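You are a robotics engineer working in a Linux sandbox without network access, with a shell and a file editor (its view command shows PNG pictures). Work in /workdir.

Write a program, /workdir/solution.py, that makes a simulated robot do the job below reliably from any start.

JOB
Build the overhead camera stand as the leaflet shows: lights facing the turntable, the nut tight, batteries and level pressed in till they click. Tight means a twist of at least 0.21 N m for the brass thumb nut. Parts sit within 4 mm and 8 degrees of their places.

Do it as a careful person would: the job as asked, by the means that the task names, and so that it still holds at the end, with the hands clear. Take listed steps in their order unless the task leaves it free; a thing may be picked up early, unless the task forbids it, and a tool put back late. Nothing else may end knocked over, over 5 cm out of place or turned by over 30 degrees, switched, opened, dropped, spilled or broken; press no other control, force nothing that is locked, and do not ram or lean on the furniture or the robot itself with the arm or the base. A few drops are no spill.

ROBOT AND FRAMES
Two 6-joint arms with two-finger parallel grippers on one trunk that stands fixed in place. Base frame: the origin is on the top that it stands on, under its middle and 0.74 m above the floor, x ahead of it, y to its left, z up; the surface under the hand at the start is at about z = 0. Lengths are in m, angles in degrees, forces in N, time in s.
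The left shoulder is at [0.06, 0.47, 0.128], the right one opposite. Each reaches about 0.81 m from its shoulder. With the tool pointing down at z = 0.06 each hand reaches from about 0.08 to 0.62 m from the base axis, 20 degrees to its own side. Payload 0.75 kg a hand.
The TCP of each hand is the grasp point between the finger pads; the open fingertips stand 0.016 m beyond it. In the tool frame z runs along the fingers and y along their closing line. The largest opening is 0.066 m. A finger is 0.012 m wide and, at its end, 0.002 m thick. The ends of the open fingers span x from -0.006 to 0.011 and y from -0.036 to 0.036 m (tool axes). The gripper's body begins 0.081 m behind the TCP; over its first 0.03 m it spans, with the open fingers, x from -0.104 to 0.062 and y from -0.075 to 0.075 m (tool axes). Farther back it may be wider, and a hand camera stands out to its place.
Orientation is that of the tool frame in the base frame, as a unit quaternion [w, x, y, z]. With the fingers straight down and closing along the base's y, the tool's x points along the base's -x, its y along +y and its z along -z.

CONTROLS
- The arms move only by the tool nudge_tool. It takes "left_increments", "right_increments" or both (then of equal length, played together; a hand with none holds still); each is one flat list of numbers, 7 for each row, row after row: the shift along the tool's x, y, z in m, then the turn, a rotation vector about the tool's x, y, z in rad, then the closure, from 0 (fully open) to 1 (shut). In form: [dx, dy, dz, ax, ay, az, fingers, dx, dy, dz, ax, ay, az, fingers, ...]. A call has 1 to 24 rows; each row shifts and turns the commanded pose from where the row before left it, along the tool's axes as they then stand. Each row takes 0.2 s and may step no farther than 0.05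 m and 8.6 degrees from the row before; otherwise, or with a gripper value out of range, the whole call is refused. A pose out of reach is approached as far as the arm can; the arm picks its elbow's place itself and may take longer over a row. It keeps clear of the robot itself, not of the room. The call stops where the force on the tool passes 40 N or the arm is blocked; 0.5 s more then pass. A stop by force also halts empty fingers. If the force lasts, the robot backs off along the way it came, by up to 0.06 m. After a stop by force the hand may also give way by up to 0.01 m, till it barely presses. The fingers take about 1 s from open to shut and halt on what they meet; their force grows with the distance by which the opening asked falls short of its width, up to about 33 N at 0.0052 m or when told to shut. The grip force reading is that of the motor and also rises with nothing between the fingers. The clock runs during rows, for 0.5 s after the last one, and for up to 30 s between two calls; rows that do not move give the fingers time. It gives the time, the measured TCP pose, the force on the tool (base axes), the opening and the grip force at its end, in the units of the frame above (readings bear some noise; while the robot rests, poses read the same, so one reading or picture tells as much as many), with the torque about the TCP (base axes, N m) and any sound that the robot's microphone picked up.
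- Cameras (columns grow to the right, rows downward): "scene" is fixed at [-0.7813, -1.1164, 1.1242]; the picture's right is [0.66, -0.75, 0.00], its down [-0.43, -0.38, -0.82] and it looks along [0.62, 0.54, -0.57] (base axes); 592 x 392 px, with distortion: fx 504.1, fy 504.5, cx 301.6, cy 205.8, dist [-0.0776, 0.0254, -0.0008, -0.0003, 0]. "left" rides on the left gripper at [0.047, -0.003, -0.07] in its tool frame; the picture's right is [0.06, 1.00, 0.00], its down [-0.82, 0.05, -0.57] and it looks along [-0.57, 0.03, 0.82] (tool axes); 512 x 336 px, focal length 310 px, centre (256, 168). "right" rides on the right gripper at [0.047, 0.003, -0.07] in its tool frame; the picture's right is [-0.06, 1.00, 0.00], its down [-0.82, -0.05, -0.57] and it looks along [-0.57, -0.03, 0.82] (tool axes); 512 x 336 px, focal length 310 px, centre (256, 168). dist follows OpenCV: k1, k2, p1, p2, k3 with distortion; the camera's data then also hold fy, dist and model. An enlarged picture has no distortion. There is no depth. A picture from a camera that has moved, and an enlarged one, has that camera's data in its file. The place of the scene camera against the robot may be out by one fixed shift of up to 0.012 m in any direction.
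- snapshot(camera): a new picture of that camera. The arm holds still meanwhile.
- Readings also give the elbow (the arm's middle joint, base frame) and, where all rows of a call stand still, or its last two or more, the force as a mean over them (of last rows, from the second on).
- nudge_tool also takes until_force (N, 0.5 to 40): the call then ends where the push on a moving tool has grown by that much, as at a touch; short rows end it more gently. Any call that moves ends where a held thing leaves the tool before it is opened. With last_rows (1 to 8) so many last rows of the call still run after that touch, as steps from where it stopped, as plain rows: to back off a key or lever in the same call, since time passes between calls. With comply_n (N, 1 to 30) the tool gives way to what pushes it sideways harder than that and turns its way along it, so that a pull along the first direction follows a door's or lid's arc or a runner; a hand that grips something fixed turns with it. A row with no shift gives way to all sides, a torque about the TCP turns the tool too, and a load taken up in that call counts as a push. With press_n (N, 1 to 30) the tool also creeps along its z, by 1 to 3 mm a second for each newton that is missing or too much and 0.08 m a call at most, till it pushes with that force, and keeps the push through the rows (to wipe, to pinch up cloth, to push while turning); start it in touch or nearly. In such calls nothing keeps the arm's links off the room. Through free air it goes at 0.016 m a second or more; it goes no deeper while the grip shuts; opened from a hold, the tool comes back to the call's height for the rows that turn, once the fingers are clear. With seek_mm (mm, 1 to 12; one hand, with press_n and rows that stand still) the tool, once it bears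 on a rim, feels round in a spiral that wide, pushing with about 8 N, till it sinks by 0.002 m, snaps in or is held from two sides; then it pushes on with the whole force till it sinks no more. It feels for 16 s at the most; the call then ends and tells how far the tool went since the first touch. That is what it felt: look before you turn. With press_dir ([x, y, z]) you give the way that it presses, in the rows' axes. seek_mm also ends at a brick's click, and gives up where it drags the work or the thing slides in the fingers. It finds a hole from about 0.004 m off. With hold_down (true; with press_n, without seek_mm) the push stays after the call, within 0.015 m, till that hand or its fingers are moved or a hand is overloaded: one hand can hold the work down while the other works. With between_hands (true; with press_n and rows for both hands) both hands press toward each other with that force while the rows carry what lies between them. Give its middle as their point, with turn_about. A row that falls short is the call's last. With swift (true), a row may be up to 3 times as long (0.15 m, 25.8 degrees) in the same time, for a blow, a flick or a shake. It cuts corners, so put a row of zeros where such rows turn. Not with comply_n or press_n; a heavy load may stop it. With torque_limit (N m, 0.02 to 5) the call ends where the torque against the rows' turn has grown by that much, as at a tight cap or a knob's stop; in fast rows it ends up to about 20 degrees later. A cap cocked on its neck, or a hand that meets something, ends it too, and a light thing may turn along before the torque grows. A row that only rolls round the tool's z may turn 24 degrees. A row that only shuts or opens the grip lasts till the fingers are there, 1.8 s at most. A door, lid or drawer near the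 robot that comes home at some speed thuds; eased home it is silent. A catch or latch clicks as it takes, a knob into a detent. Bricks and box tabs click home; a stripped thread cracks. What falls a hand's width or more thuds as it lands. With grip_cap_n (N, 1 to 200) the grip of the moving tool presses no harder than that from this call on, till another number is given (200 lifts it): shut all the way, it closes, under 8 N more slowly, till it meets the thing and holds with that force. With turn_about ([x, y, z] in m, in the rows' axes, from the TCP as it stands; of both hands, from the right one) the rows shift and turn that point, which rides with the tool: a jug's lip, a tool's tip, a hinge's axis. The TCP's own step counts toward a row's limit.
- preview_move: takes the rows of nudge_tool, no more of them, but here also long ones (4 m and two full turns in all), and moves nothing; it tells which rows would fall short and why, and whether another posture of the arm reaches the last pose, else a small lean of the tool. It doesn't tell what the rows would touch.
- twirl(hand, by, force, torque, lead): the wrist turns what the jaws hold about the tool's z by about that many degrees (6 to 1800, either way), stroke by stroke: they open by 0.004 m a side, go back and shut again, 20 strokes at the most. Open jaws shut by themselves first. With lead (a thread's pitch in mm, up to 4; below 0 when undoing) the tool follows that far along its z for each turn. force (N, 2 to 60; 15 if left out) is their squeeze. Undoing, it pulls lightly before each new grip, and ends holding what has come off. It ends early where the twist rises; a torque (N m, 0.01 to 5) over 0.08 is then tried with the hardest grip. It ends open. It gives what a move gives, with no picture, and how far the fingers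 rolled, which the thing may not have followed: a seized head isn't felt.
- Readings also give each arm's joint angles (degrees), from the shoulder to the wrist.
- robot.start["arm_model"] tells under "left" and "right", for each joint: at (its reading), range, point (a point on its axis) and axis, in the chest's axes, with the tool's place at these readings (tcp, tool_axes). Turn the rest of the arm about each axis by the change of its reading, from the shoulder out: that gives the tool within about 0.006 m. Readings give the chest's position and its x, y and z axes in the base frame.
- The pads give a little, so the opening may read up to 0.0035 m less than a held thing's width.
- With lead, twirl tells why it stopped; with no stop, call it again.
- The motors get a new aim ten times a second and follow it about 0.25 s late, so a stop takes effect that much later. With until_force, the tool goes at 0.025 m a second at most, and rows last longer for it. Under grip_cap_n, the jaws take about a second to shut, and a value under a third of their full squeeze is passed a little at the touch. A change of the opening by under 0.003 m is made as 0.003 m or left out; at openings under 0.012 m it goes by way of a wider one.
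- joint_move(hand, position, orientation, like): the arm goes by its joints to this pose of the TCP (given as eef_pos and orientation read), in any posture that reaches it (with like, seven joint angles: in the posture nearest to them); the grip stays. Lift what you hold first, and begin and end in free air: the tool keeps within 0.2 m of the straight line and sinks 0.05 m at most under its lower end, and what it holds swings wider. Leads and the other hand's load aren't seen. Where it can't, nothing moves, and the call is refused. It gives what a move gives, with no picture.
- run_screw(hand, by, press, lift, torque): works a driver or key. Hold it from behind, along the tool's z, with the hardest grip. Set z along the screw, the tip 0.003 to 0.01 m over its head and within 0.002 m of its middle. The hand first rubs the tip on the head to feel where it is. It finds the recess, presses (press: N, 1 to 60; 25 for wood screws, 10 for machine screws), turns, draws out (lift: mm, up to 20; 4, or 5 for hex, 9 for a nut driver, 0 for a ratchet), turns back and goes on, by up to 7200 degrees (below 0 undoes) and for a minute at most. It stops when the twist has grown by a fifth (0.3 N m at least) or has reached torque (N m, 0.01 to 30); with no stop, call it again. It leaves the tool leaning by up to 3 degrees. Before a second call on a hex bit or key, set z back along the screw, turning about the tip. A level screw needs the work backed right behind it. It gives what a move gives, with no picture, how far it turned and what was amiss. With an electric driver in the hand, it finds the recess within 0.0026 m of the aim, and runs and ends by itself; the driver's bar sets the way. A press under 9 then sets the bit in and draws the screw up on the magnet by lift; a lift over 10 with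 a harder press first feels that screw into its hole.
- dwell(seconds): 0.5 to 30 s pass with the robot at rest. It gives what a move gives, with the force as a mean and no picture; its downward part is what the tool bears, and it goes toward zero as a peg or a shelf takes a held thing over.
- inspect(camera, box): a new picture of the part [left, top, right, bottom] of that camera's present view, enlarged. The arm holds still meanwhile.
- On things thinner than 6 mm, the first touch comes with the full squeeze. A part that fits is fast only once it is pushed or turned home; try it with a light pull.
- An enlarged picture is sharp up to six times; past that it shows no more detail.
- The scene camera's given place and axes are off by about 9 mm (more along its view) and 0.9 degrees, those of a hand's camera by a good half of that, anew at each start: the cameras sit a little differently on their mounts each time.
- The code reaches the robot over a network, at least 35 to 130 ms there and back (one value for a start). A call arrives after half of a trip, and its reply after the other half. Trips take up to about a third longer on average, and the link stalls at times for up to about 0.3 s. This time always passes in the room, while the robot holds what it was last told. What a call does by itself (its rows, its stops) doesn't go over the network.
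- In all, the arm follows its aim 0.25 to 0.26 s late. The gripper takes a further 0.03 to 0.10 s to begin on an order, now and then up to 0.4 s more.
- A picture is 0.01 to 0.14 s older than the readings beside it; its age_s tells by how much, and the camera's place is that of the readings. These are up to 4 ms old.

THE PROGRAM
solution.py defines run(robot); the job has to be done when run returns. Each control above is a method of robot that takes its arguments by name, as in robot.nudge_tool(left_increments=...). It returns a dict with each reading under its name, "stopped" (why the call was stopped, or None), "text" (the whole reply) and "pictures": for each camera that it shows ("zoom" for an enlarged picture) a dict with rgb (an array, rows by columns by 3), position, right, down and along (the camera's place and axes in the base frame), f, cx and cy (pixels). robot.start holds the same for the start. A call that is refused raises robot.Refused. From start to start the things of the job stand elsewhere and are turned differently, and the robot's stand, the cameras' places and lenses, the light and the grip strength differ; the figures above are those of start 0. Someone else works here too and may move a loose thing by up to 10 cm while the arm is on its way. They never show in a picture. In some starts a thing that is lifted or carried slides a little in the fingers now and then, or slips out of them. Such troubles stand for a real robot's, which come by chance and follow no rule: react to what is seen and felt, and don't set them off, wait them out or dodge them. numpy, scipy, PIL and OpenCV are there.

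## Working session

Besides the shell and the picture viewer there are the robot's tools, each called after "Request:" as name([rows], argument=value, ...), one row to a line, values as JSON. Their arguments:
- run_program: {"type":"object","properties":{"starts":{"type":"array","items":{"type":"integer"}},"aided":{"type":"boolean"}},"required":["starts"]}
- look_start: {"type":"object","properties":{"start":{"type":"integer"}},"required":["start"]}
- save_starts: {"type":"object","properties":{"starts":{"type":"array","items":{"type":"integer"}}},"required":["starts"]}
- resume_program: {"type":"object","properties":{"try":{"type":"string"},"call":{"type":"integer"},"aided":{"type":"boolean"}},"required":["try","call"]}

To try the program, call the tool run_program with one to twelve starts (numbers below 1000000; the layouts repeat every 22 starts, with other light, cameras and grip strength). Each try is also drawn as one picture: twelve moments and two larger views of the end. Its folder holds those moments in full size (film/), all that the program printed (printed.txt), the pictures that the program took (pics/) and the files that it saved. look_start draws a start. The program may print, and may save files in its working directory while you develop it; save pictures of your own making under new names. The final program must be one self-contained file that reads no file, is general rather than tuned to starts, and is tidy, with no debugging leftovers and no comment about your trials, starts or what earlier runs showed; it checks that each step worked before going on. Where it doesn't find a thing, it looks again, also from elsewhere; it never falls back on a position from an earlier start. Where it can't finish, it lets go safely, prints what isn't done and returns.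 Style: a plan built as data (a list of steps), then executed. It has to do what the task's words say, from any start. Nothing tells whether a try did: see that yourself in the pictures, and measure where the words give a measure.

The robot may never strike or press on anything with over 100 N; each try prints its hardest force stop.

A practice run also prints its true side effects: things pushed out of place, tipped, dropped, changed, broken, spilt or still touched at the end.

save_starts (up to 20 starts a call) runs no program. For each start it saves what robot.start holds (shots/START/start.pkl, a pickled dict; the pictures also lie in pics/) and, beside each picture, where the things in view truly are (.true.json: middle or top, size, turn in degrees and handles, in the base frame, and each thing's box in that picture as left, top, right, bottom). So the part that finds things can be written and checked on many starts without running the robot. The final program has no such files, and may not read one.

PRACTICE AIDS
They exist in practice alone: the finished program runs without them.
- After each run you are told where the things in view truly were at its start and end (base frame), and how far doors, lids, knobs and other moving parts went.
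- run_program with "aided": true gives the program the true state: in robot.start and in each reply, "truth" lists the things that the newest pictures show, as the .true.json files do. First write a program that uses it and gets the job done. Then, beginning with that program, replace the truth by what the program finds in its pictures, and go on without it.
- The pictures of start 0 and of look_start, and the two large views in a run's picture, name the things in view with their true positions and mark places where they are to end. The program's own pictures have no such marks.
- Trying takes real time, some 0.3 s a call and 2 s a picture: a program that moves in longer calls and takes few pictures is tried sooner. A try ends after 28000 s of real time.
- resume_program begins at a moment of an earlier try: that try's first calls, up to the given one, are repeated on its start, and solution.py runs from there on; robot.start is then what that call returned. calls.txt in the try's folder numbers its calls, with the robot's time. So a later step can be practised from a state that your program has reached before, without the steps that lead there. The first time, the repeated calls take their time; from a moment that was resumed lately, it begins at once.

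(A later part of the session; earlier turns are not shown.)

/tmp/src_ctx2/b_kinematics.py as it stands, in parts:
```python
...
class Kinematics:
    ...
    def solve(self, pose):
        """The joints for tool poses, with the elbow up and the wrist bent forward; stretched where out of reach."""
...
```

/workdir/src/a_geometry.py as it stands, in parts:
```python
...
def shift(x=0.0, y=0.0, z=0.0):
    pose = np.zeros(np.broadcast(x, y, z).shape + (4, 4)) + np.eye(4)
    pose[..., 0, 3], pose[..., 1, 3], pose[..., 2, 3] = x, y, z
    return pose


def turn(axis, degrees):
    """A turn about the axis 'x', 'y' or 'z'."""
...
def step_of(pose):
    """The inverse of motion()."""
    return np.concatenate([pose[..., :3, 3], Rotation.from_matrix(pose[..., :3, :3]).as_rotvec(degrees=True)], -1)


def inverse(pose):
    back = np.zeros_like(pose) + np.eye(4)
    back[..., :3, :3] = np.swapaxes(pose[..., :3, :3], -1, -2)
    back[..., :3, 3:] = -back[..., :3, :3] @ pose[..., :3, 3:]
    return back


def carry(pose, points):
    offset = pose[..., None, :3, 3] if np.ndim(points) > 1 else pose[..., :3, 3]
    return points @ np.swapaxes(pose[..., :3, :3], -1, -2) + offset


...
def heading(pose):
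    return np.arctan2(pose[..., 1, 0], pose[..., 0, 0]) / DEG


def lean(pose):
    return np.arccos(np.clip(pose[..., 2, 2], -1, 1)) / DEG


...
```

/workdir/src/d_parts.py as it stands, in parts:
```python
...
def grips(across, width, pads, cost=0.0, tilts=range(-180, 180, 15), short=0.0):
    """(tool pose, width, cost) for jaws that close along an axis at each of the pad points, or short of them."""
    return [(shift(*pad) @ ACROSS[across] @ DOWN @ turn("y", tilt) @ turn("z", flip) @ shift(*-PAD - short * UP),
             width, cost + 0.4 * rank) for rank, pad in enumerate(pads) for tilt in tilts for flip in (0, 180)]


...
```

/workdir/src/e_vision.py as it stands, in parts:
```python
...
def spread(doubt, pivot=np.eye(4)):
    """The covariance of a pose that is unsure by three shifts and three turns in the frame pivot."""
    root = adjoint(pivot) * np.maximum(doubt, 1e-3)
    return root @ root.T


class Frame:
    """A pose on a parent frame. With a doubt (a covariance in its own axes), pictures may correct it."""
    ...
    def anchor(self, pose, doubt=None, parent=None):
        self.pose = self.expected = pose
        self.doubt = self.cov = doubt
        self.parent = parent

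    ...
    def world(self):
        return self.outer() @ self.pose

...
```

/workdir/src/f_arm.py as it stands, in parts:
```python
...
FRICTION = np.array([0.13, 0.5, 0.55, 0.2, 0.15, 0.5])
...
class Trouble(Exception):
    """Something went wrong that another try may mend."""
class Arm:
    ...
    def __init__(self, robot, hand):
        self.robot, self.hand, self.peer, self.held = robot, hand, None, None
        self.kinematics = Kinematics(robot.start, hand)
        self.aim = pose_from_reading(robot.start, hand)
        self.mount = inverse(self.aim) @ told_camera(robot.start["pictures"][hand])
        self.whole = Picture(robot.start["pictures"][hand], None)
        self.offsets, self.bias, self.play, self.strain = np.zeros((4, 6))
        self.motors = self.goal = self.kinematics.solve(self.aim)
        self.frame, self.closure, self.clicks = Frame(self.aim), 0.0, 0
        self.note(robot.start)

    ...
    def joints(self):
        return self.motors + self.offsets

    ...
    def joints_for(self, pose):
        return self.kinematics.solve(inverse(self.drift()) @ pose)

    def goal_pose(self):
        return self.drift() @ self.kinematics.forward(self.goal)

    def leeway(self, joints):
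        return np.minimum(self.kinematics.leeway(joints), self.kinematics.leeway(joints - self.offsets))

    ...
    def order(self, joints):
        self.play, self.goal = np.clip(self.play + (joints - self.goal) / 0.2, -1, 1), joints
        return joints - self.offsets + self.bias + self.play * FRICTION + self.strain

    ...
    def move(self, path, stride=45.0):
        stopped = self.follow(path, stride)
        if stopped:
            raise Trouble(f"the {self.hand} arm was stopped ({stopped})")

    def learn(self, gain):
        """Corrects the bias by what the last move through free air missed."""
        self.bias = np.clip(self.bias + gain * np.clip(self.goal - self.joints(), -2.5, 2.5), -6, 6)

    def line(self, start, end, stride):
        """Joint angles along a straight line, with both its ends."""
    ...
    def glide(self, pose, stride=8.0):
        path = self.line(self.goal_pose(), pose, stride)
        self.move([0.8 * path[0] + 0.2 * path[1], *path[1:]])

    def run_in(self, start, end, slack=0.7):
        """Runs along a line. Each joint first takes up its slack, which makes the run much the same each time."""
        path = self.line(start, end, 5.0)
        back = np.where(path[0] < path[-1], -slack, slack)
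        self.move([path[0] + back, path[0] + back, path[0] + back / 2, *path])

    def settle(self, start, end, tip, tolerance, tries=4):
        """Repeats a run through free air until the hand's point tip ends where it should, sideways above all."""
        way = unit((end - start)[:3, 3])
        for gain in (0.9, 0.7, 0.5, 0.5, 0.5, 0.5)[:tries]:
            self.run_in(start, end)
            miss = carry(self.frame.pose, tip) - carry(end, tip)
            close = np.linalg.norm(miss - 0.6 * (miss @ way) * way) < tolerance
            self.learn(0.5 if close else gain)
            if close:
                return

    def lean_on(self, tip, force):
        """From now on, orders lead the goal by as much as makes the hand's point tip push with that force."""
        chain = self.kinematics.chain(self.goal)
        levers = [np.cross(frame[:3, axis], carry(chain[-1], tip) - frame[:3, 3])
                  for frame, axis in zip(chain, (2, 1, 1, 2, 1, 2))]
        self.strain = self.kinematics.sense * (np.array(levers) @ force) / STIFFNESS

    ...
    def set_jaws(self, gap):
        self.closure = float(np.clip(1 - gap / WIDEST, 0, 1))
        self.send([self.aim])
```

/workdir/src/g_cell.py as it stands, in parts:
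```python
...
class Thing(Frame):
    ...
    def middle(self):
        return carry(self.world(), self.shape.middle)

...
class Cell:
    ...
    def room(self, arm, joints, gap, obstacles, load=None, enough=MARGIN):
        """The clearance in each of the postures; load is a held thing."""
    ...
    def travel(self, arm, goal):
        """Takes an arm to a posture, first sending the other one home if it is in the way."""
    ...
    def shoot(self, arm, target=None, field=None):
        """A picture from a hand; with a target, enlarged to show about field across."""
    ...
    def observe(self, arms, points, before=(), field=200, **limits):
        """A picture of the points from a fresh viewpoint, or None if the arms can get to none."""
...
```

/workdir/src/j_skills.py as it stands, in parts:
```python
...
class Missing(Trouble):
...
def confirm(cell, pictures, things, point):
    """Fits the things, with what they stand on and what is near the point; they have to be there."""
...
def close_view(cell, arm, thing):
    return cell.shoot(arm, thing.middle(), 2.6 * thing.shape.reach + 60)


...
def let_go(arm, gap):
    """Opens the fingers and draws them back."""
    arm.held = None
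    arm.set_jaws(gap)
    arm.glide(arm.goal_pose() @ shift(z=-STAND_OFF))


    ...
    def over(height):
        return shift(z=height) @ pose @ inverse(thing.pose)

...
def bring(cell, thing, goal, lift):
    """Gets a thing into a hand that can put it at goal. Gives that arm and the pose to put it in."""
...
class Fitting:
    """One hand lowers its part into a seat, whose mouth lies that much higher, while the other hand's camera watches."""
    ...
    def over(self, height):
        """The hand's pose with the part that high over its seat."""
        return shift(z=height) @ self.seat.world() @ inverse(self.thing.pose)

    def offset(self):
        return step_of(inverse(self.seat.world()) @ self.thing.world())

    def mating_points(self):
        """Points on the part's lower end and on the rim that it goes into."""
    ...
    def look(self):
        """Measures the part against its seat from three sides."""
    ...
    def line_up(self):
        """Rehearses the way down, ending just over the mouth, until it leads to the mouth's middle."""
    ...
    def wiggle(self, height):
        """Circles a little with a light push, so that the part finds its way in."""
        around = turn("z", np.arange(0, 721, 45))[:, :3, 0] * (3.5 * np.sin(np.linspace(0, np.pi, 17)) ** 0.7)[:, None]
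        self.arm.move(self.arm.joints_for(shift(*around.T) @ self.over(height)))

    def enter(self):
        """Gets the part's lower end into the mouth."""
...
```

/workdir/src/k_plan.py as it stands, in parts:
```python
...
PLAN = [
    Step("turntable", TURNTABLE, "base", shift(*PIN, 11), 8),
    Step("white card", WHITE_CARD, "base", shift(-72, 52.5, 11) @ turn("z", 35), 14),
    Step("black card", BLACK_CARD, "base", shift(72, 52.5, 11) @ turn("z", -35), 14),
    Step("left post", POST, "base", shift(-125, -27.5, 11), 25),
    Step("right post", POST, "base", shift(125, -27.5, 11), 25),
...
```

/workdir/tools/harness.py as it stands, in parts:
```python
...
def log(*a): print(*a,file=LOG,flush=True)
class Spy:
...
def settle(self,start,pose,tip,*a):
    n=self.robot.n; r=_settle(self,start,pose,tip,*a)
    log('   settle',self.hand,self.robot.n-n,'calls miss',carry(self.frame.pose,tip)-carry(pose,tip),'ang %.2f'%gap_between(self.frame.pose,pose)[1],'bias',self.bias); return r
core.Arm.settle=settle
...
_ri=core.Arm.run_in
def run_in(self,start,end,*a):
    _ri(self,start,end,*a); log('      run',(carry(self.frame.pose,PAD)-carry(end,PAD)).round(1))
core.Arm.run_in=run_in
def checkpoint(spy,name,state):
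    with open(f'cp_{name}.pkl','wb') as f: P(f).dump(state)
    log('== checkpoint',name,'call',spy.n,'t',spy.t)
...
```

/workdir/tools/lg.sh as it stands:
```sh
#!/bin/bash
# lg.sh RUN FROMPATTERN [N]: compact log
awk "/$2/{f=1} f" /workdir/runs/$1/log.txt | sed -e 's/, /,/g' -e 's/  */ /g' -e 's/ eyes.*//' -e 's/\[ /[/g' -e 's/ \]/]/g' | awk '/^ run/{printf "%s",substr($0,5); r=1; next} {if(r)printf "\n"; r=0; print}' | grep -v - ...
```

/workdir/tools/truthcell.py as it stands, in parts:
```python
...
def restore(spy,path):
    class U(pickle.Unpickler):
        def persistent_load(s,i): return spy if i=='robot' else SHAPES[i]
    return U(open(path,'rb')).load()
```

```bash
cd /workdir; tools/lg.sh 022_start3 "." 110
```

```text
start [0.1 -0.1 17.4 0.3 0. -0.1] [4. -9.7 2.7] gap 26.5 22.2 lag [-0.3 2.6 -1. 0.2 0.7 0.] [6.3 -0.2 16.5 1. -2. -0.4] t: 446.1
1.0
still [2.5 -0.6 8.9 -0.1 0.3 -0.1] [3.4 -6.3 6.2] gap 0.0 21.7 lag [-0.1 1.5 2.6 -0.3 -1.8 0.2] [4.1 -1.1 25.2 1.4 -1.8 -0.6] t: 447.0
still [2.4 -0.6 9. -0.2 0.3 -0.2] [3. -6.4 5.4] gap 0.0 21.7 lag [0. 1.5 2.5 -0.4 -1.8 0.1] [4.1 -1.1 25.2 1.5 -1.7 -0.4] t: 447.8
still [2.6 -0.6 9. -0.2 0.3 -0.2] [1.9 -6.3 4.7] gap 0.0 22.2 lag [0. 1.5 2.6 -0.4 -1.8 0.1] [4. -1.1 25.2 1.5 -1.7 -0.4] t: 448.7
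20 [3.3 -0.5 15.2 -0.1 0.4 -0.3] [-3.1 7. -3.7] gap 0.0 21.9 lag [-0. 0.9 3.3 -0.2 -1.7 -0.] [1.3 -2.1 24. 1.5 -2. -0.4] t: 449.5
23 [3.2 -0.5 14.6 -0.3 0.1 -0.2] [-3.1 7.6 -3.3] gap 0.0 21.6 lag [-0. 0.6 3.7 -0.2 -1.9 -0.] [1. -2.4 23.5 1.4 -1.9 -0.4] t: 450.3
26 [3.4 -0.7 15.5 -0.4 0. -0.2] [-2.5 7.4 -3.7] gap 0.0 22.2 lag [-0. 0.3 4.4 -0.3 -2.4 -0.] [0.6 -2.6 24.5 1.4 -1.8 -0.4] t: 451.2
30 [3. -0.4 20.9 -0.3 0.2 -0.3] [-2.5 7.7 -3.] gap 0.0 21.9 lag [-0. 0.3 4.2 -0.3 -2.3 -0.1] [1.1 -2.2 23.1 1.3 -1.7 -0.3] t: 452.0
35 [3. -0.3 25.5 -0.3 0.2 -0.2] [-3.6 8. -3.6] gap 0.0 22.5 lag [0. 0.2 4.5 -0.3 -2.5 -0.1] [1.3 -1.9 23.5 1.3 -1.7 -0.3] t: 452.9
40 [3. -0.5 31. -0.2 0.2 -0.2] [-3.6 8.5 -3.6] gap 0.0 21.6 lag [-0. 0.1 4.6 -0.2 -2.5 -0.2] [1.5 -2. 23. 1.3 -1.7 -0.2] t: 453.7
40 [2.9 -0.5 31.1 -0.2 0.2 -0.2] [-2.7 5.4 -2.6] gap 0.0 21.8 lag [-0. 0.1 4.5 -0.2 -2.4 -0.2] [1.5 -2. 22.9 1.3 -1.7 -0.2] t: 454.5
40 [2.8 -0.4 31.1 -0.2 0.2 -0.2] [-2.2 5.6 -2.6] gap 0.0 21.8 lag [-0. 0.1 4.4 -0.2 -2.4 -0.2] [1.6 -1.9 22.9 1.3 -1.7 -0.2] t: 455.4
35 [2.7 -0.1 24.3 -0.5 -0.3 -0.3] [2.8 -5.9 3.1] gap 0.0 22.0 lag [-0. 1.8 2.6 -0.2 -1.5 -0.2] [4.7 -0.2 27.3 1.6 -2.3 -0.2] t: 456.2
30 [3. -0.3 15.7 -0.7 -0.6 -0.3] [4.2 -9.2 3.4] gap 0.0 21.9 lag [0. 2. 2.9 -0.3 -1.7 -0.1] [4.6 -0.6 30.9 1.9 -2.6 -0.3] t: 457.1
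25 [2.8 -0.1 10.5 -0.7 -0.6 -0.2] [4.7 -9.5 2.9] gap 0.0 21.9 lag [0. 2.1 2.7 -0.3 -1.6 -0.] [4.6 -0.6 31.1 1.9 -2.6 -0.4] t: 457.9
30 [2.5 0.2 14.8 -0.5 -0.4 -0.3] [-2.6 3.8 -3.3] gap 0.0 21.2 lag [0. 0.9 4.4 -0.2 -2.5 -0.1] [2.1 -1.7 29.4 1.6 -2.3 -0.3] t: 458.8
35 [3.2 -0.3 22.4 -0.5 -0.2 -0.4] [-1.5 5.7 -3.2] gap 0.0 21.9 lag [0. 0.4 4.7 -0.3 -2.5 -0.2] [1.3 -2. 26.6 1.5 -2. -0.2] t: 459.6
40 [3. -0.2 29.1 -0.3 0. -0.4] [-2.2 8.1 -4.] gap 0.0 21.9 lag [-0. 0.1 4.8 -0.2 -2.6 -0.3] [1.6 -1.8 24.9 1.3 -1.9 -0.1] t: 460.4
```

```bash
cd /workdir; export OMP_NUM_THREADS=1
python3 - <<'E'
p='src/f_arm.py'; s=open(p).read()
s=s.replace("self.play * FRICTION + self.strain","self.play * self.friction + self.strain")
s=s.replace("""        self.frame, self.closure, self.clicks = Frame(self.aim), 0.0, 0""","""        self.frame, self.friction, self.closure, self.clicks = Frame(self.aim), FRICTION, 0.0, 0""")
s=s.replace('''which makes the run much the same each time."""
        path = self.line(start, end, 5.0)
        back = np.where(path[0] < path[-1], -slack, slack)
        self.move([path[0] + back, path[0] + back, path[0] + back / 2, *path])
''','''which makes the run much the same each time.

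        Tells by how much more each joint trailed than its friction accounts for.
        """
        path = self.line(start, end, 5.0)
        back = np.where(path[0] < path[-1], -slack, slack)
        self.move([path[0] + back])
        play, miss = self.play, self.goal - self.joints()
        self.move([path[0] + back / 2, *path])
        return (self.play - play) / 4 * (self.goal - self.joints() - miss)
''')
s=s.replace("""            self.run_in(start, end)
            miss = carry""","""            friction = np.clip(self.friction + 0.5 * self.run_in(start, end), 0.6 * FRICTION, 2.4 * FRICTION)
            self.friction, self.bias = friction, self.bias - self.play * (friction - self.friction)
            miss = carry""")
open(p,'w').write(s)
p='tools/harness.py'; s=open(p).read()
s=s.replace("_ri(self,start,end,*a); log('      run',(carry(self.frame.pose,PAD)-carry(end,PAD)).round(1))","r=_ri(self,start,end,*a); log('      run',(carry(self.frame.pose,PAD)-carry(end,PAD)).round(1)); return r")
s=s.replace("'bias',self.bias)","'bias',self.bias,'fric',self.friction)")
open(p,'w').write(s)
E
cat > solution.py <<'E'
import sys; sys.path.insert(0,'/workdir/tools')
from harness import *
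import traceback
def extra(r): return '|'.join(l for l in r['text'].split('\n') if not any(l.startswith(p) for p in('left_','right_','right j','left j','chest')))[:500]
def run(robot):
    spy=Spy(robot,159); cell,done=restore(spy,'/workdir/runs/018_start3/cp_arm.pkl')
    for a in cell.arms: a.friction=FRICTION
    try:
        a=done['arm']; a.anchor(a.pose@turn('x',-3.8),spread(SEATED),a.parent)
        NUT.grips,NUT.widths,NUT.grip_costs=map(np.array,zip(*grips("y", 27, [(0, 0, 10.5)],tilts=[0])))
        step=PLAN[13]; on=done['column']; goal=on.world()@shift(z=173.5)
        th=[t for t in cell.things if t.kind is NUT][0]
        arm,pose=core.bring(cell,th,goal,step.mouth+30)
        def show(tag): log(tag,f.offset().round(1),arm.force,arm.torque,'gap %.1f'%arm.gap,arm.motors[5].round(0),extra(spy.last))
        roll=arm.kinematics.solve(pose@NUT.twins@inverse(th.pose))[:,5]-arm.offsets[5]; roll=roll*(1 if arm.hand=='left' else -1)
        pose=pose@NUT.twins[np.argmax(np.where(roll<160,roll,-999))]
        seat=Frame(inverse(on.world())@pose,parent=on)
        f=Fitting(cell,arm,seat,13.5)
        cell.travel(arm,arm.kinematics.solve(f.over(step.mouth+30)))
        f.line_up(); checkpoint(spy,'nut_over',(cell,done,f))
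        arm.run_in(f.over(35.5),f.over(11)); show(11)
        for h in range(9,-3,-2):
            if f.offset()[2]>h+3.5: f.wiggle(h)
            else: arm.glide(f.over(h))
            show(h)
            if f.offset()[2]>h+7: break
        f.look(); checkpoint(spy,'nut_on',(cell,done,f))
        h=f.offset()[2]; S=seat.pose
        for a in range(20,281,20):
            seat.pose=S@turn('z',-a); arm.glide(f.over(h-5)); show(('turn',a))
        f.look()
        arm.glide(f.over(f.offset()[2])); arm.held=None; arm.set_jaws(40); show('open')
        cell.shoot(arm.peer,seat.world()[:3,3],80)
    except Exception: log(traceback.format_exc())
E
```

```text
(no output)
```

Request:
resume_program(try="018_start3", call=159, aided=true)

```text
start 3: the program ran to its end; ended at 513 s after 100 calls; force stops 0; side effects: none; picture: runs/023_start3/film.png
truly, at the start (base frame, m): stand base middle [0.258, -0.057, 0.031], turned 19.0 degrees; turntable middle [0.179, -0.339, 0.014], turned -14.0 degrees; camera column middle [0.278, 0.339, 0.1], turned -95.0 degrees; camera arm middle [0.338, 0.17, 0.009], turned -86.0 degrees; small camera middle [0.311, -0.509, 0.025], turned 61.0 degrees; light post middle [0.223, 0.344, 0.046], turned -95.0 degrees; panel light middle [0.354, 0.427, 0.025], turned -85.0 degrees; daylight diffuser middle [0.308, -0.404, 0.038], turned -92.0 degrees; light post middle [0.332, 0.334, 0.046], turned -95.0 degrees; panel light middle [0.573, 0.234, 0.025], turned 0.0 degrees; daylight diffuser middle [0.352, -0.406, 0.038], turned -92.0 degrees; white bounce card middle [0.396, -0.407, 0.049], turned -92.0 degrees; black bounce card middle [0.439, -0.409, 0.049], turned -92.0 degrees; brass thumb nut middle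 [0.349, -0.288, 0.008], turned 166.0 degrees; bubble level middle [0.533, -0.307, 0.008], turned 126.0 degrees; light battery middle [0.473, 0.142, 0.007], turned -178.0 degrees
truly, at the end (base frame, m): stand base middle [0.258, -0.057, 0.031], turned 19.0 degrees; camera column middle [0.233, 0.016, 0.105], turned -162.0 degrees; camera arm middle [0.25, -0.039, 0.177], turned 18.0 degrees; small camera middle [0.311, -0.509, 0.025], turned 61.0 degrees; light post middle [0.223, 0.344, 0.046], turned -95.0 degrees; panel light middle [0.354, 0.427, 0.025], turned -85.0 degrees; daylight diffuser middle [0.308, -0.404, 0.038], turned -92.0 degrees; light post middle [0.332, 0.334, 0.046], turned -95.0 degrees; panel light middle [0.573, 0.234, 0.025], turned 0.0 degrees; daylight diffuser middle [0.352, -0.406, 0.038], turned -92.0 degrees; white bounce card middle [0.396, -0.407, 0.049], turned -92.0 degrees; black bounce card middle [0.439, -0.409, 0.049], turned -92.0 degrees; brass thumb nut middle [0.233, 0.015, 0.198], turned -65.0 degrees; bubble level middle [0.533, -0.307, 0.008], turned 126.0 degrees; light battery middle [0.473, 0.142, 0.007], turned -178.0 degrees; light battery middle [0.091, 0.24, 0.007], turned 58.0 degrees
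```

```bash
cd /workdir; tools/lg.sh 023_start3 "." 110; grep settle runs/023_start3/log.txt
```

```text
 take brass thumb nut right to table tilt 0 pad [0. 0. 10.] call 159
 see 1 0.3s nut 0.72/576 d[-5.6,-2.9,-0.0,-0.0,0.0,-4.8]
 [0.7 -0.1 -0.7]
 see 2 0.3s nut 0.90/365 d[-0.1,-0.0,-0.0,-0.1,-0.0,-5.3]
 [0.4 0.4 0.3]
 took gap 26.5
 see 3 0.5s base 0.88/182 d[0.1,-0.1,-0.0,-0.0,-0.0,-0.1] nut 0.90/409 d[-0.1,-0.1,-0.3,-0.0,0.6,-1.1]
 [-1.3 -0.2 -2.1] [-0.9 0.2 -0.4]
 [-0.9 1. -0.1]
 see 4 0.3s nut 0.90/577 d[0.2,0.0,-0.0,-0.1,0.1,-1.6]
 take brass thumb nut left to seat tilt 0 pad [0. 0. 10.] call 181
 see 5 0.3s nut 0.89/584 d[0.7,0.5,-0.0,0.0,0.1,-0.6]
 [0.8 1.5 0.2] [-0.2 -1. 1.3]
 see 6 0.3s nut 0.89/368 d[0.2,-0.0,-0.0,0.0,0.1,-0.2]
 [-0.5 -0.4 0.7]
 took gap 26.5
 [-1.5 -2.2 -4.8] [0.4 0.1 -0.7]
 see 7 2.6s column 0.66/886 d[0.1,-0.1,0.4,0.1,0.2,-0.0] base 0.91/440 d[-0.4,0.2,-0.0,0.0,0.0,-0.1] nut 0.71/1073 d[-1.1,-0.2,1.8,0.2,0.8,-0.2] arm 0.91/3051 d[-0.2,0.1,0.3,0.5,0.3,-0.7]
 look call 206 off [1.3 -1.1 23.8 -0.2 0.8 0.1] F [3.1,-7.4,1.4] gap 26.5
 [1.5 1.4 0.3] [0.7 -0.4 -0.1] [-1.1 0.7 -0.6] [0.5 -1.3 -0.4] [-0.3 0.2 0.]
 see 8 2.7s column 0.74/887 d[0.3,0.2,0.5,0.2,-0.1,0.2] base 0.90/435 d[0.2,0.1,-0.0,0.0,0.0,0.2] nut 0.74/1044 d[0.1,-0.1,-0.0,-0.2,-0.2,0.5] arm 0.89/3052 d[0.1,0.0,-0.0,0.4,0.3,-0.6]
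 look call 220 off [0.7 1. 19.7 0.1 -0. 0.5] F [3.7,-7.6,1.7] gap 26.5
 [-1.6 0.3 0.7] [1.6 -0.5 -0.7] [-0.3 0. 0.1]
== checkpoint nut_over call 226 t 448.6
 [1. 1.8 3.]
11 [2.1 -0.5 13.9 -0.1 0.3 0.] [3.7 -7.3 3.5] [0.07 0.01 -0.04] gap 26.5 152.0 t: 451.5
 wiggle call 229 off [-0. -0.1 6.9 0.3 -0.4 -0.1] F [3.1,-8.3,-1.5] gap 26.5
9 [-0. -0.1 6.9 0.3 -0.4 -0.1] [3.1 -8.3 -1.5] [-0.14 0.05 0.05] gap 26.5 152.0 t: 455.5
7 [0.7 0.4 7.7 -0.1 0.3 -0.1] [4.3 -8.9 2.9] [0.01 0.01 0.06] gap 26.5 152.0 t: 456.6
5 [1.5 0.6 6.8 -0. 0.3 -0.1] [0.8 -2.6 -0.1] [-0.04 -0.07 0.05] gap 26.5 152.0 t: 457.6
 wiggle call 232 off [1.6 0.9 6.6 0. 0.5 -0.1] F [1.1,-5.5,2.1] gap 26.5
3 [1.6 0.9 6.6 0. 0.5 -0.1] [1.1 -5.5 2.1] [-0.02 -0.07 0.05] gap 26.5 152.0 t: 461.8
 wiggle call 233 off [1.2 1.3 6.7 -0.3 0.6 0.1] F [2.9,-7.0,4.8] gap 26.5
1 [1.2 1.3 6.7 -0.3 0.6 0.1] [2.9 -7. 4.8] [0.13 0.01 0.04] gap 26.5 152.0 t: 465.8
 wiggle call 234 off [1. 1.1 6.7 -0.4 0.6 0.1] F [1.4,-6.6,6.2] gap 26.5
-1 [1. 1.1 6.7 -0.4 0.6 0.1] [1.4 -6.6 6.2] [0.06 0.01 0.03] gap 26.5 152.0 t: 469.8
 see 9 2.7s column 0.74/497 d[-0.5,-0.5,-0.7,-1.0,0.0,-0.1] base 0.91/447 d[0.0,-0.1,0.0,-0.0,-0.0,-0.2] nut 0.72/1032 d[0.1,-0.0,-0.1,-0.2,0.6,-0.4] arm 0.88/3235 d[-0.0,-0.1,0.2,-0.6,-0.1,0.5]
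 look call 238 off [-0.5 -0.5 7.3 -0.1 0.4 -0.4] F [0.4,-3.6,1.4] gap 26.5
== checkpoint nut_on call 238 t 473.4
('turn',20) [1. 0.1 7.3 -0.5 0.4 0.1] [2.4 -6.6 0.8] [-0.01 -0.08 0.08] gap 26.5 133.0 t: 478.4
('turn',40) [1.2 0.6 7.5 -0.5 0.3 0.1] [1.6 -4.3 0.] [-0.14 0.06 0.14] gap 26.5 113.0 t: 480.4
('turn',60) [0.9 1.5 7.2 -0.6 0.1 0.1] [-0.1 -1.2 -2.4] [-0.25 0.03 0.07] gap 26.5 93.0 t: 482.6
('turn',80) [0.1 1.9 7.5 -0.6 -0.2 0.3] [1.2 -4. -1.3] [-0.12 -0.02 0.11] gap 26.5 73.0 t: 484.6
('turn',100) [-0.6 1.9 7.2 -0.5 -0.4 0.2] [0.6 -3. -1.5] [-0.12 -0.04 0.08] gap 26.5 53.0 t: 486.6
('turn',120) [-1.5 1.1 7.1 -0.2 -0.6 0.2] [0.8 -1. -2.8] [-0.07 -0.11 0.12] gap 26.5 33.0 t: 488.5
('turn',140) [-1.7 0.6 7. -0.1 -0.6 -0.] [2.7 -6.6 2.8] [0.23 -0.03 0.11] gap 26.5 13.0 t: 490.3
('turn',160) [-2.8 -0.1 7.1 0.2 -0.3 -0.] [-2.7 2.8 -4.9] [-0.2 -0.11 0.11] gap 26.5 -7.0 t: 492.2
('turn',180) [-2.9 -0.7 6.9 0.3 -0.2 0.3] [-2.7 3.3 -6.2] [-0.2 -0.13 0.07] gap 26.5 -27.0 t: 494.0
('turn',200) [-3.2 -1.6 7.3 0.3 0.1 0.5] [-1.3 2.5 -7.1] [-0.08 -0.03 0.09] gap 26.5 -47.0 t: 496.0
('turn',220) [-3.4 -1.7 7.3 0.2 -0.1 0.4] [-1. 1.6 -3.5] [-0.01 -0.04 0.09] gap 26.5 -67.0 t: 498.0
('turn',240) [-2.5 -1.4 6.9 0.2 -0. 0.4] [-3.3 7.9 -6.3] [-0.01 -0.02 0.05] gap 26.5 -87.0 t: 499.9
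('turn',260) [-2.2 -0.4 6.6 0.3 0.1 0.3] [-4. 6.8 -3.2] [-0.1 -0.16 0.1] gap 26.5 -107.0 t: 501.7
('turn',280) [-2.2 -0.6 6.7 0.4 0.2 0.2] [-2. 1.3 1.8] [-0.03 0.02 0.09] gap 26.5 -127.0 t: 503.5
 see 10 3.1s column 0.76/564 d[-0.2,-0.0,0.3,-0.1,0.4,-0.8] base 0.93/424 d[0.0,-0.1,0.0,-0.0,-0.0,0.0] nut 0.66/939 d[-0.3,0.1,0.4,0.7,0.1,-0.3] arm 0.89/3781 d[-0.3,0.2,-0.1,-0.6,-0.6,-0.1]
 look call 256 off [-1.5 0.4 6.7 0.6 0.7 0.7] F [-1.3,2.2,2.0] gap 26.5
open [-0.9 0.4 6.7 0.2 0.2 0.2] [-3.2 6.6 -3.] [-0.08 -0.02 0.1] gap 40.6 -128.0 t: 512.7
   settle right 2 calls miss [ 0.69 -0.09 -0.69] ang 0.20 bias [ 0.04 -0.79 -0.59  0.1  -0.02 -0.16] fric [0.14 0.5  0.54 0.12 0.15 0.5 ]
   settle right 4 calls miss [-0.88  0.2  -0.37] ang 0.46 bias [-0.02 -1.36 -0.6   0.25 -0.08 -0.07] fric [0.18 0.68 0.54 0.13 0.15 0.4 ]
   settle left 4 calls miss [-0.15 -1.04  1.27] ang 0.24 bias [ 0.08 -0.77 -0.67  0.01  0.04  0.19] fric [0.21 0.57 0.53 0.12 0.17 0.49]
   settle left 4 calls miss [ 0.44  0.14 -0.68] ang 0.08 bias [-0.1  -1.84  0.54 -0.2  -0.71  0.04] fric [0.18 0.63 0.35 0.12 0.09 0.43]
   settle left 10 calls miss [-0.32  0.15  0.03] ang 0.25 bias [-0.03 -1.38 -0.18 -0.08 -0.38  0.1 ] fric [0.25 1.07 0.98 0.12 0.36 0.32]
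   settle left 6 calls miss [-0.26 -0.01  0.05] ang 0.20 bias [-0.09 -1.47  0.01 -0.03 -0.41  0.13] fric [0.23 0.91 0.7  0.13 0.26 0.32]
```

```bash
cd /workdir; export OMP_NUM_THREADS=1
cat > src/k_nut.py <<'E'
# ---------------------------------------------------------------- running the nut down

STROKE_STEP = 5


def best_stroke(cell, axis, nut):
    """The arm, and its hand's poses about the nut's axis, for the best clockwise stroke from flat to flat."""
    strokes = []
    for arm in cell.arms:
        obstacles = cell.obstacles(arm, [nut], alone=True)
        for grip, _, _ in grips("y", 27, [(0, 0, 10.5)], tilts=range(0, 41, 8)):
            hands = turn("z", np.arange(0, -720, -STROKE_STEP)) @ grip
            joints = arm.kinematics.solve(axis @ hands)
            fine = arm.leeway(joints) > 6
            if fine.any():
                fine[fine] = cell.room(arm, joints[fine], 40, obstacles, enough=6) > 3
            fine[:-1] &= np.abs(np.diff(joints, axis=0)).max(1) < 3 * STROKE_STEP
            for first in range(0, len(hands) // 2, 30 // STROKE_STEP):
                angle = (np.argmin(np.r_[fine[first:], False]) - 1) * STROKE_STEP // 30 * 30
                if angle > 0:
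                    stroke = slice(first, first + angle // STROKE_STEP + 1)
                    cost = 200 / angle + (180 - lean(grip)) / 30 + np.mean(12 / arm.leeway(joints[stroke]))
                    strokes.append((cost, arm, hands[stroke]))
    if not strokes:
        raise Trouble("no hand can turn the nut")
    return min(strokes, key=lambda stroke: stroke[0])[1:]
E
git -C /workdir status >/dev/null 2>&1 || true; mv src/k_plan.py src/p_plan.py
cat > solution.py <<'E'
import sys; sys.path.insert(0,'/workdir/tools')
from harness import *
import traceback
def extra(r): return '|'.join(l for l in r['text'].split('\n') if not any(l.startswith(p) for p in('left_','right_','right j','left j','chest')))[:500]
def run(robot):
    k=3 if robot.start['t']<400 else 10
    spy=Spy(robot,{3:159,10:207}[k]); cell,done=restore(spy,f'/workdir/runs/018_start{k}/cp_arm.pkl')
    for a in cell.arms: a.friction=FRICTION
    try:
        a=done['arm']; a.anchor(a.pose@turn('x',-3.8),spread(SEATED),a.parent)
        step=PLAN[13]; on=done['column']; goal=on.world()@shift(z=173.5)
        th=[t for t in cell.things if t.kind is NUT][0]
        arm,pose=core.bring(cell,th,goal,step.mouth+30)
        def show(tag): log(tag,f.offset().round(1),arm.force,arm.torque,'gap %.1f'%arm.gap,arm.motors[5].round(0),extra(spy.last))
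        seat=Frame(inverse(on.world())@pose,parent=on)
        f=Fitting(cell,arm,seat,13.5)
        cell.travel(arm,arm.kinematics.solve(f.over(step.mouth+30)))
        f.enter(); arm.glide(f.over(4)); show('low')
        th.anchor(seat.pose@shift(z=6.5),spread((.4,.4,2,2,2,8)),on); let_go(arm,40); f.look()
        pts=f.mating_points()
        def axis(): 
            return on.world()@shift(z=th.pose[2,3])@turn('z',heading(th.pose))
        arm,hands=best_stroke(cell,axis(),th); log('STROKE',arm.hand,(len(hands)-1)*5,180-lean(hands[0]))
        cell.travel(arm,arm.kinematics.solve(axis()@hands[0]@shift(z=-50))); arm.set_jaws(40)
        confirm(cell,[close_view(cell,arm,th)],[th],th.middle())
        arm.settle(axis()@hands[0]@shift(z=-40),axis()@hands[0]@shift(z=-20),PAD,1.2)
        total=0; tight=False; watch=cell.observe([arm.peer],pts,(),150)
        for n in range(30):
            A=axis()
            for _ in range(3):
                arm.run_in(A@hands[0]@shift(z=-20),A@hands[0]); miss=step_of(inverse(A@hands[0])@arm.frame.pose); arm.learn(.7)
                if np.all(np.abs(miss[:3])<[2,2,2.5]): break
            arm.goal=arm.goal*.3+.7*arm.joints(); arm.set_jaws(0); H=inverse(A)@arm.frame.pose; G=inverse(A)@arm.goal_pose()
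            log('stroke',n,'total',total,'gap %.1f'%arm.gap,'z',th.pose[2,3]-173.5)
            L=(len(hands)-1)*5
            for a in range(15,L+1,15):
                arm.lean_on(PAD,-5*UP); arm.move(arm.joints_for(A@turn('z',-np.array([a-7.5,a]))@G)); total+=15
                d=inverse(A)@arm.frame.pose@inverse(H)@turn('z',a)
                log('   ',total,'lag %.1f'%heading(d),'pos',d[:3,3].round(1),arm.force,'T %.2f'%arm.torque[2],'gap %.1f'%arm.gap,extra(spy.last)[9:])
                if arm.torque[2]>.55: tight=True; break
            arm.strain=np.zeros(6); arm.move([arm.goal]); arm.set_jaws(40)
            arm.glide(arm.goal_pose()@shift(z=-20))
            th.anchor(th.pose@turn('z',-(a%30)),spread((.4,.4,1.5,1,1,8)),on)
            confirm(cell,[cell.shoot(arm.peer,th.middle(),150),close_view(cell,arm,th)],[th],th.middle())
            log('nut z',th.pose[2,3]-173.5,'arm',step_of(inverse(PLAN[12].seat)@done['arm'].pose))
            if tight: break
            back=axis()@hands[::-1]@shift(z=-20); arm.move(arm.joints_for(back[max(0,(L-a)//5)::3]))
    except Exception: log(traceback.format_exc())
E
```

```text
(no output)
```

Request:
resume_program(try="018_start3", call=159, aided=true)

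```text
start 3: the program ran to its end; ended at 759 s after 296 calls; force stops 0; side effects: rig nut is still touched; picture: runs/024_start3/film.png
truly, at the start (base frame, m): stand base middle [0.258, -0.057, 0.031], turned 19.0 degrees; turntable middle [0.179, -0.339, 0.014], turned -14.0 degrees; camera column middle [0.278, 0.339, 0.1], turned -95.0 degrees; camera arm middle [0.338, 0.17, 0.009], turned -86.0 degrees; small camera middle [0.311, -0.509, 0.025], turned 61.0 degrees; light post middle [0.223, 0.344, 0.046], turned -95.0 degrees; panel light middle [0.354, 0.427, 0.025], turned -85.0 degrees; daylight diffuser middle [0.308, -0.404, 0.038], turned -92.0 degrees; light post middle [0.332, 0.334, 0.046], turned -95.0 degrees; panel light middle [0.573, 0.234, 0.025], turned 0.0 degrees; daylight diffuser middle [0.352, -0.406, 0.038], turned -92.0 degrees; white bounce card middle [0.396, -0.407, 0.049], turned -92.0 degrees; black bounce card middle [0.439, -0.409, 0.049], turned -92.0 degrees; brass thumb nut middle [0.349, -0.288, 0.008], turned 166.0 degrees; bubble level middle [0.533, -0.307, 0.008], turned 126.0 degrees; light battery middle [0.473, 0.142, 0.007], turned -178.0 degrees
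truly, at the end (base frame, m): stand base middle [0.258, -0.056, 0.032], turned 19.0 degrees; turntable middle [0.179, -0.339, 0.014], turned -14.0 degrees; camera column middle [0.231, 0.02, 0.105], turned -161.0 degrees; camera arm middle [0.248, -0.031, 0.183], turned 18.0 degrees; small camera middle [0.311, -0.509, 0.025], turned 61.0 degrees; light post middle [0.223, 0.344, 0.046], turned -95.0 degrees; panel light middle [0.354, 0.427, 0.025], turned -85.0 degrees; daylight diffuser middle [0.308, -0.404, 0.038], turned -92.0 degrees; light post middle [0.332, 0.334, 0.046], turned -95.0 degrees; panel light middle [0.573, 0.234, 0.025], turned 0.0 degrees; daylight diffuser middle [0.352, -0.406, 0.038], turned -92.0 degrees; white bounce card middle [0.396, -0.407, 0.049], turned -92.0 degrees; black bounce card middle [0.439, -0.409, 0.049], turned -92.0 degrees; brass thumb nut middle [0.229, 0.023, 0.192], turned 84.0 degrees; bubble level middle [0.533, -0.307, 0.008], turned 126.0 degrees; light battery middle [0.473, 0.142, 0.007], turned -178.0 degrees
```

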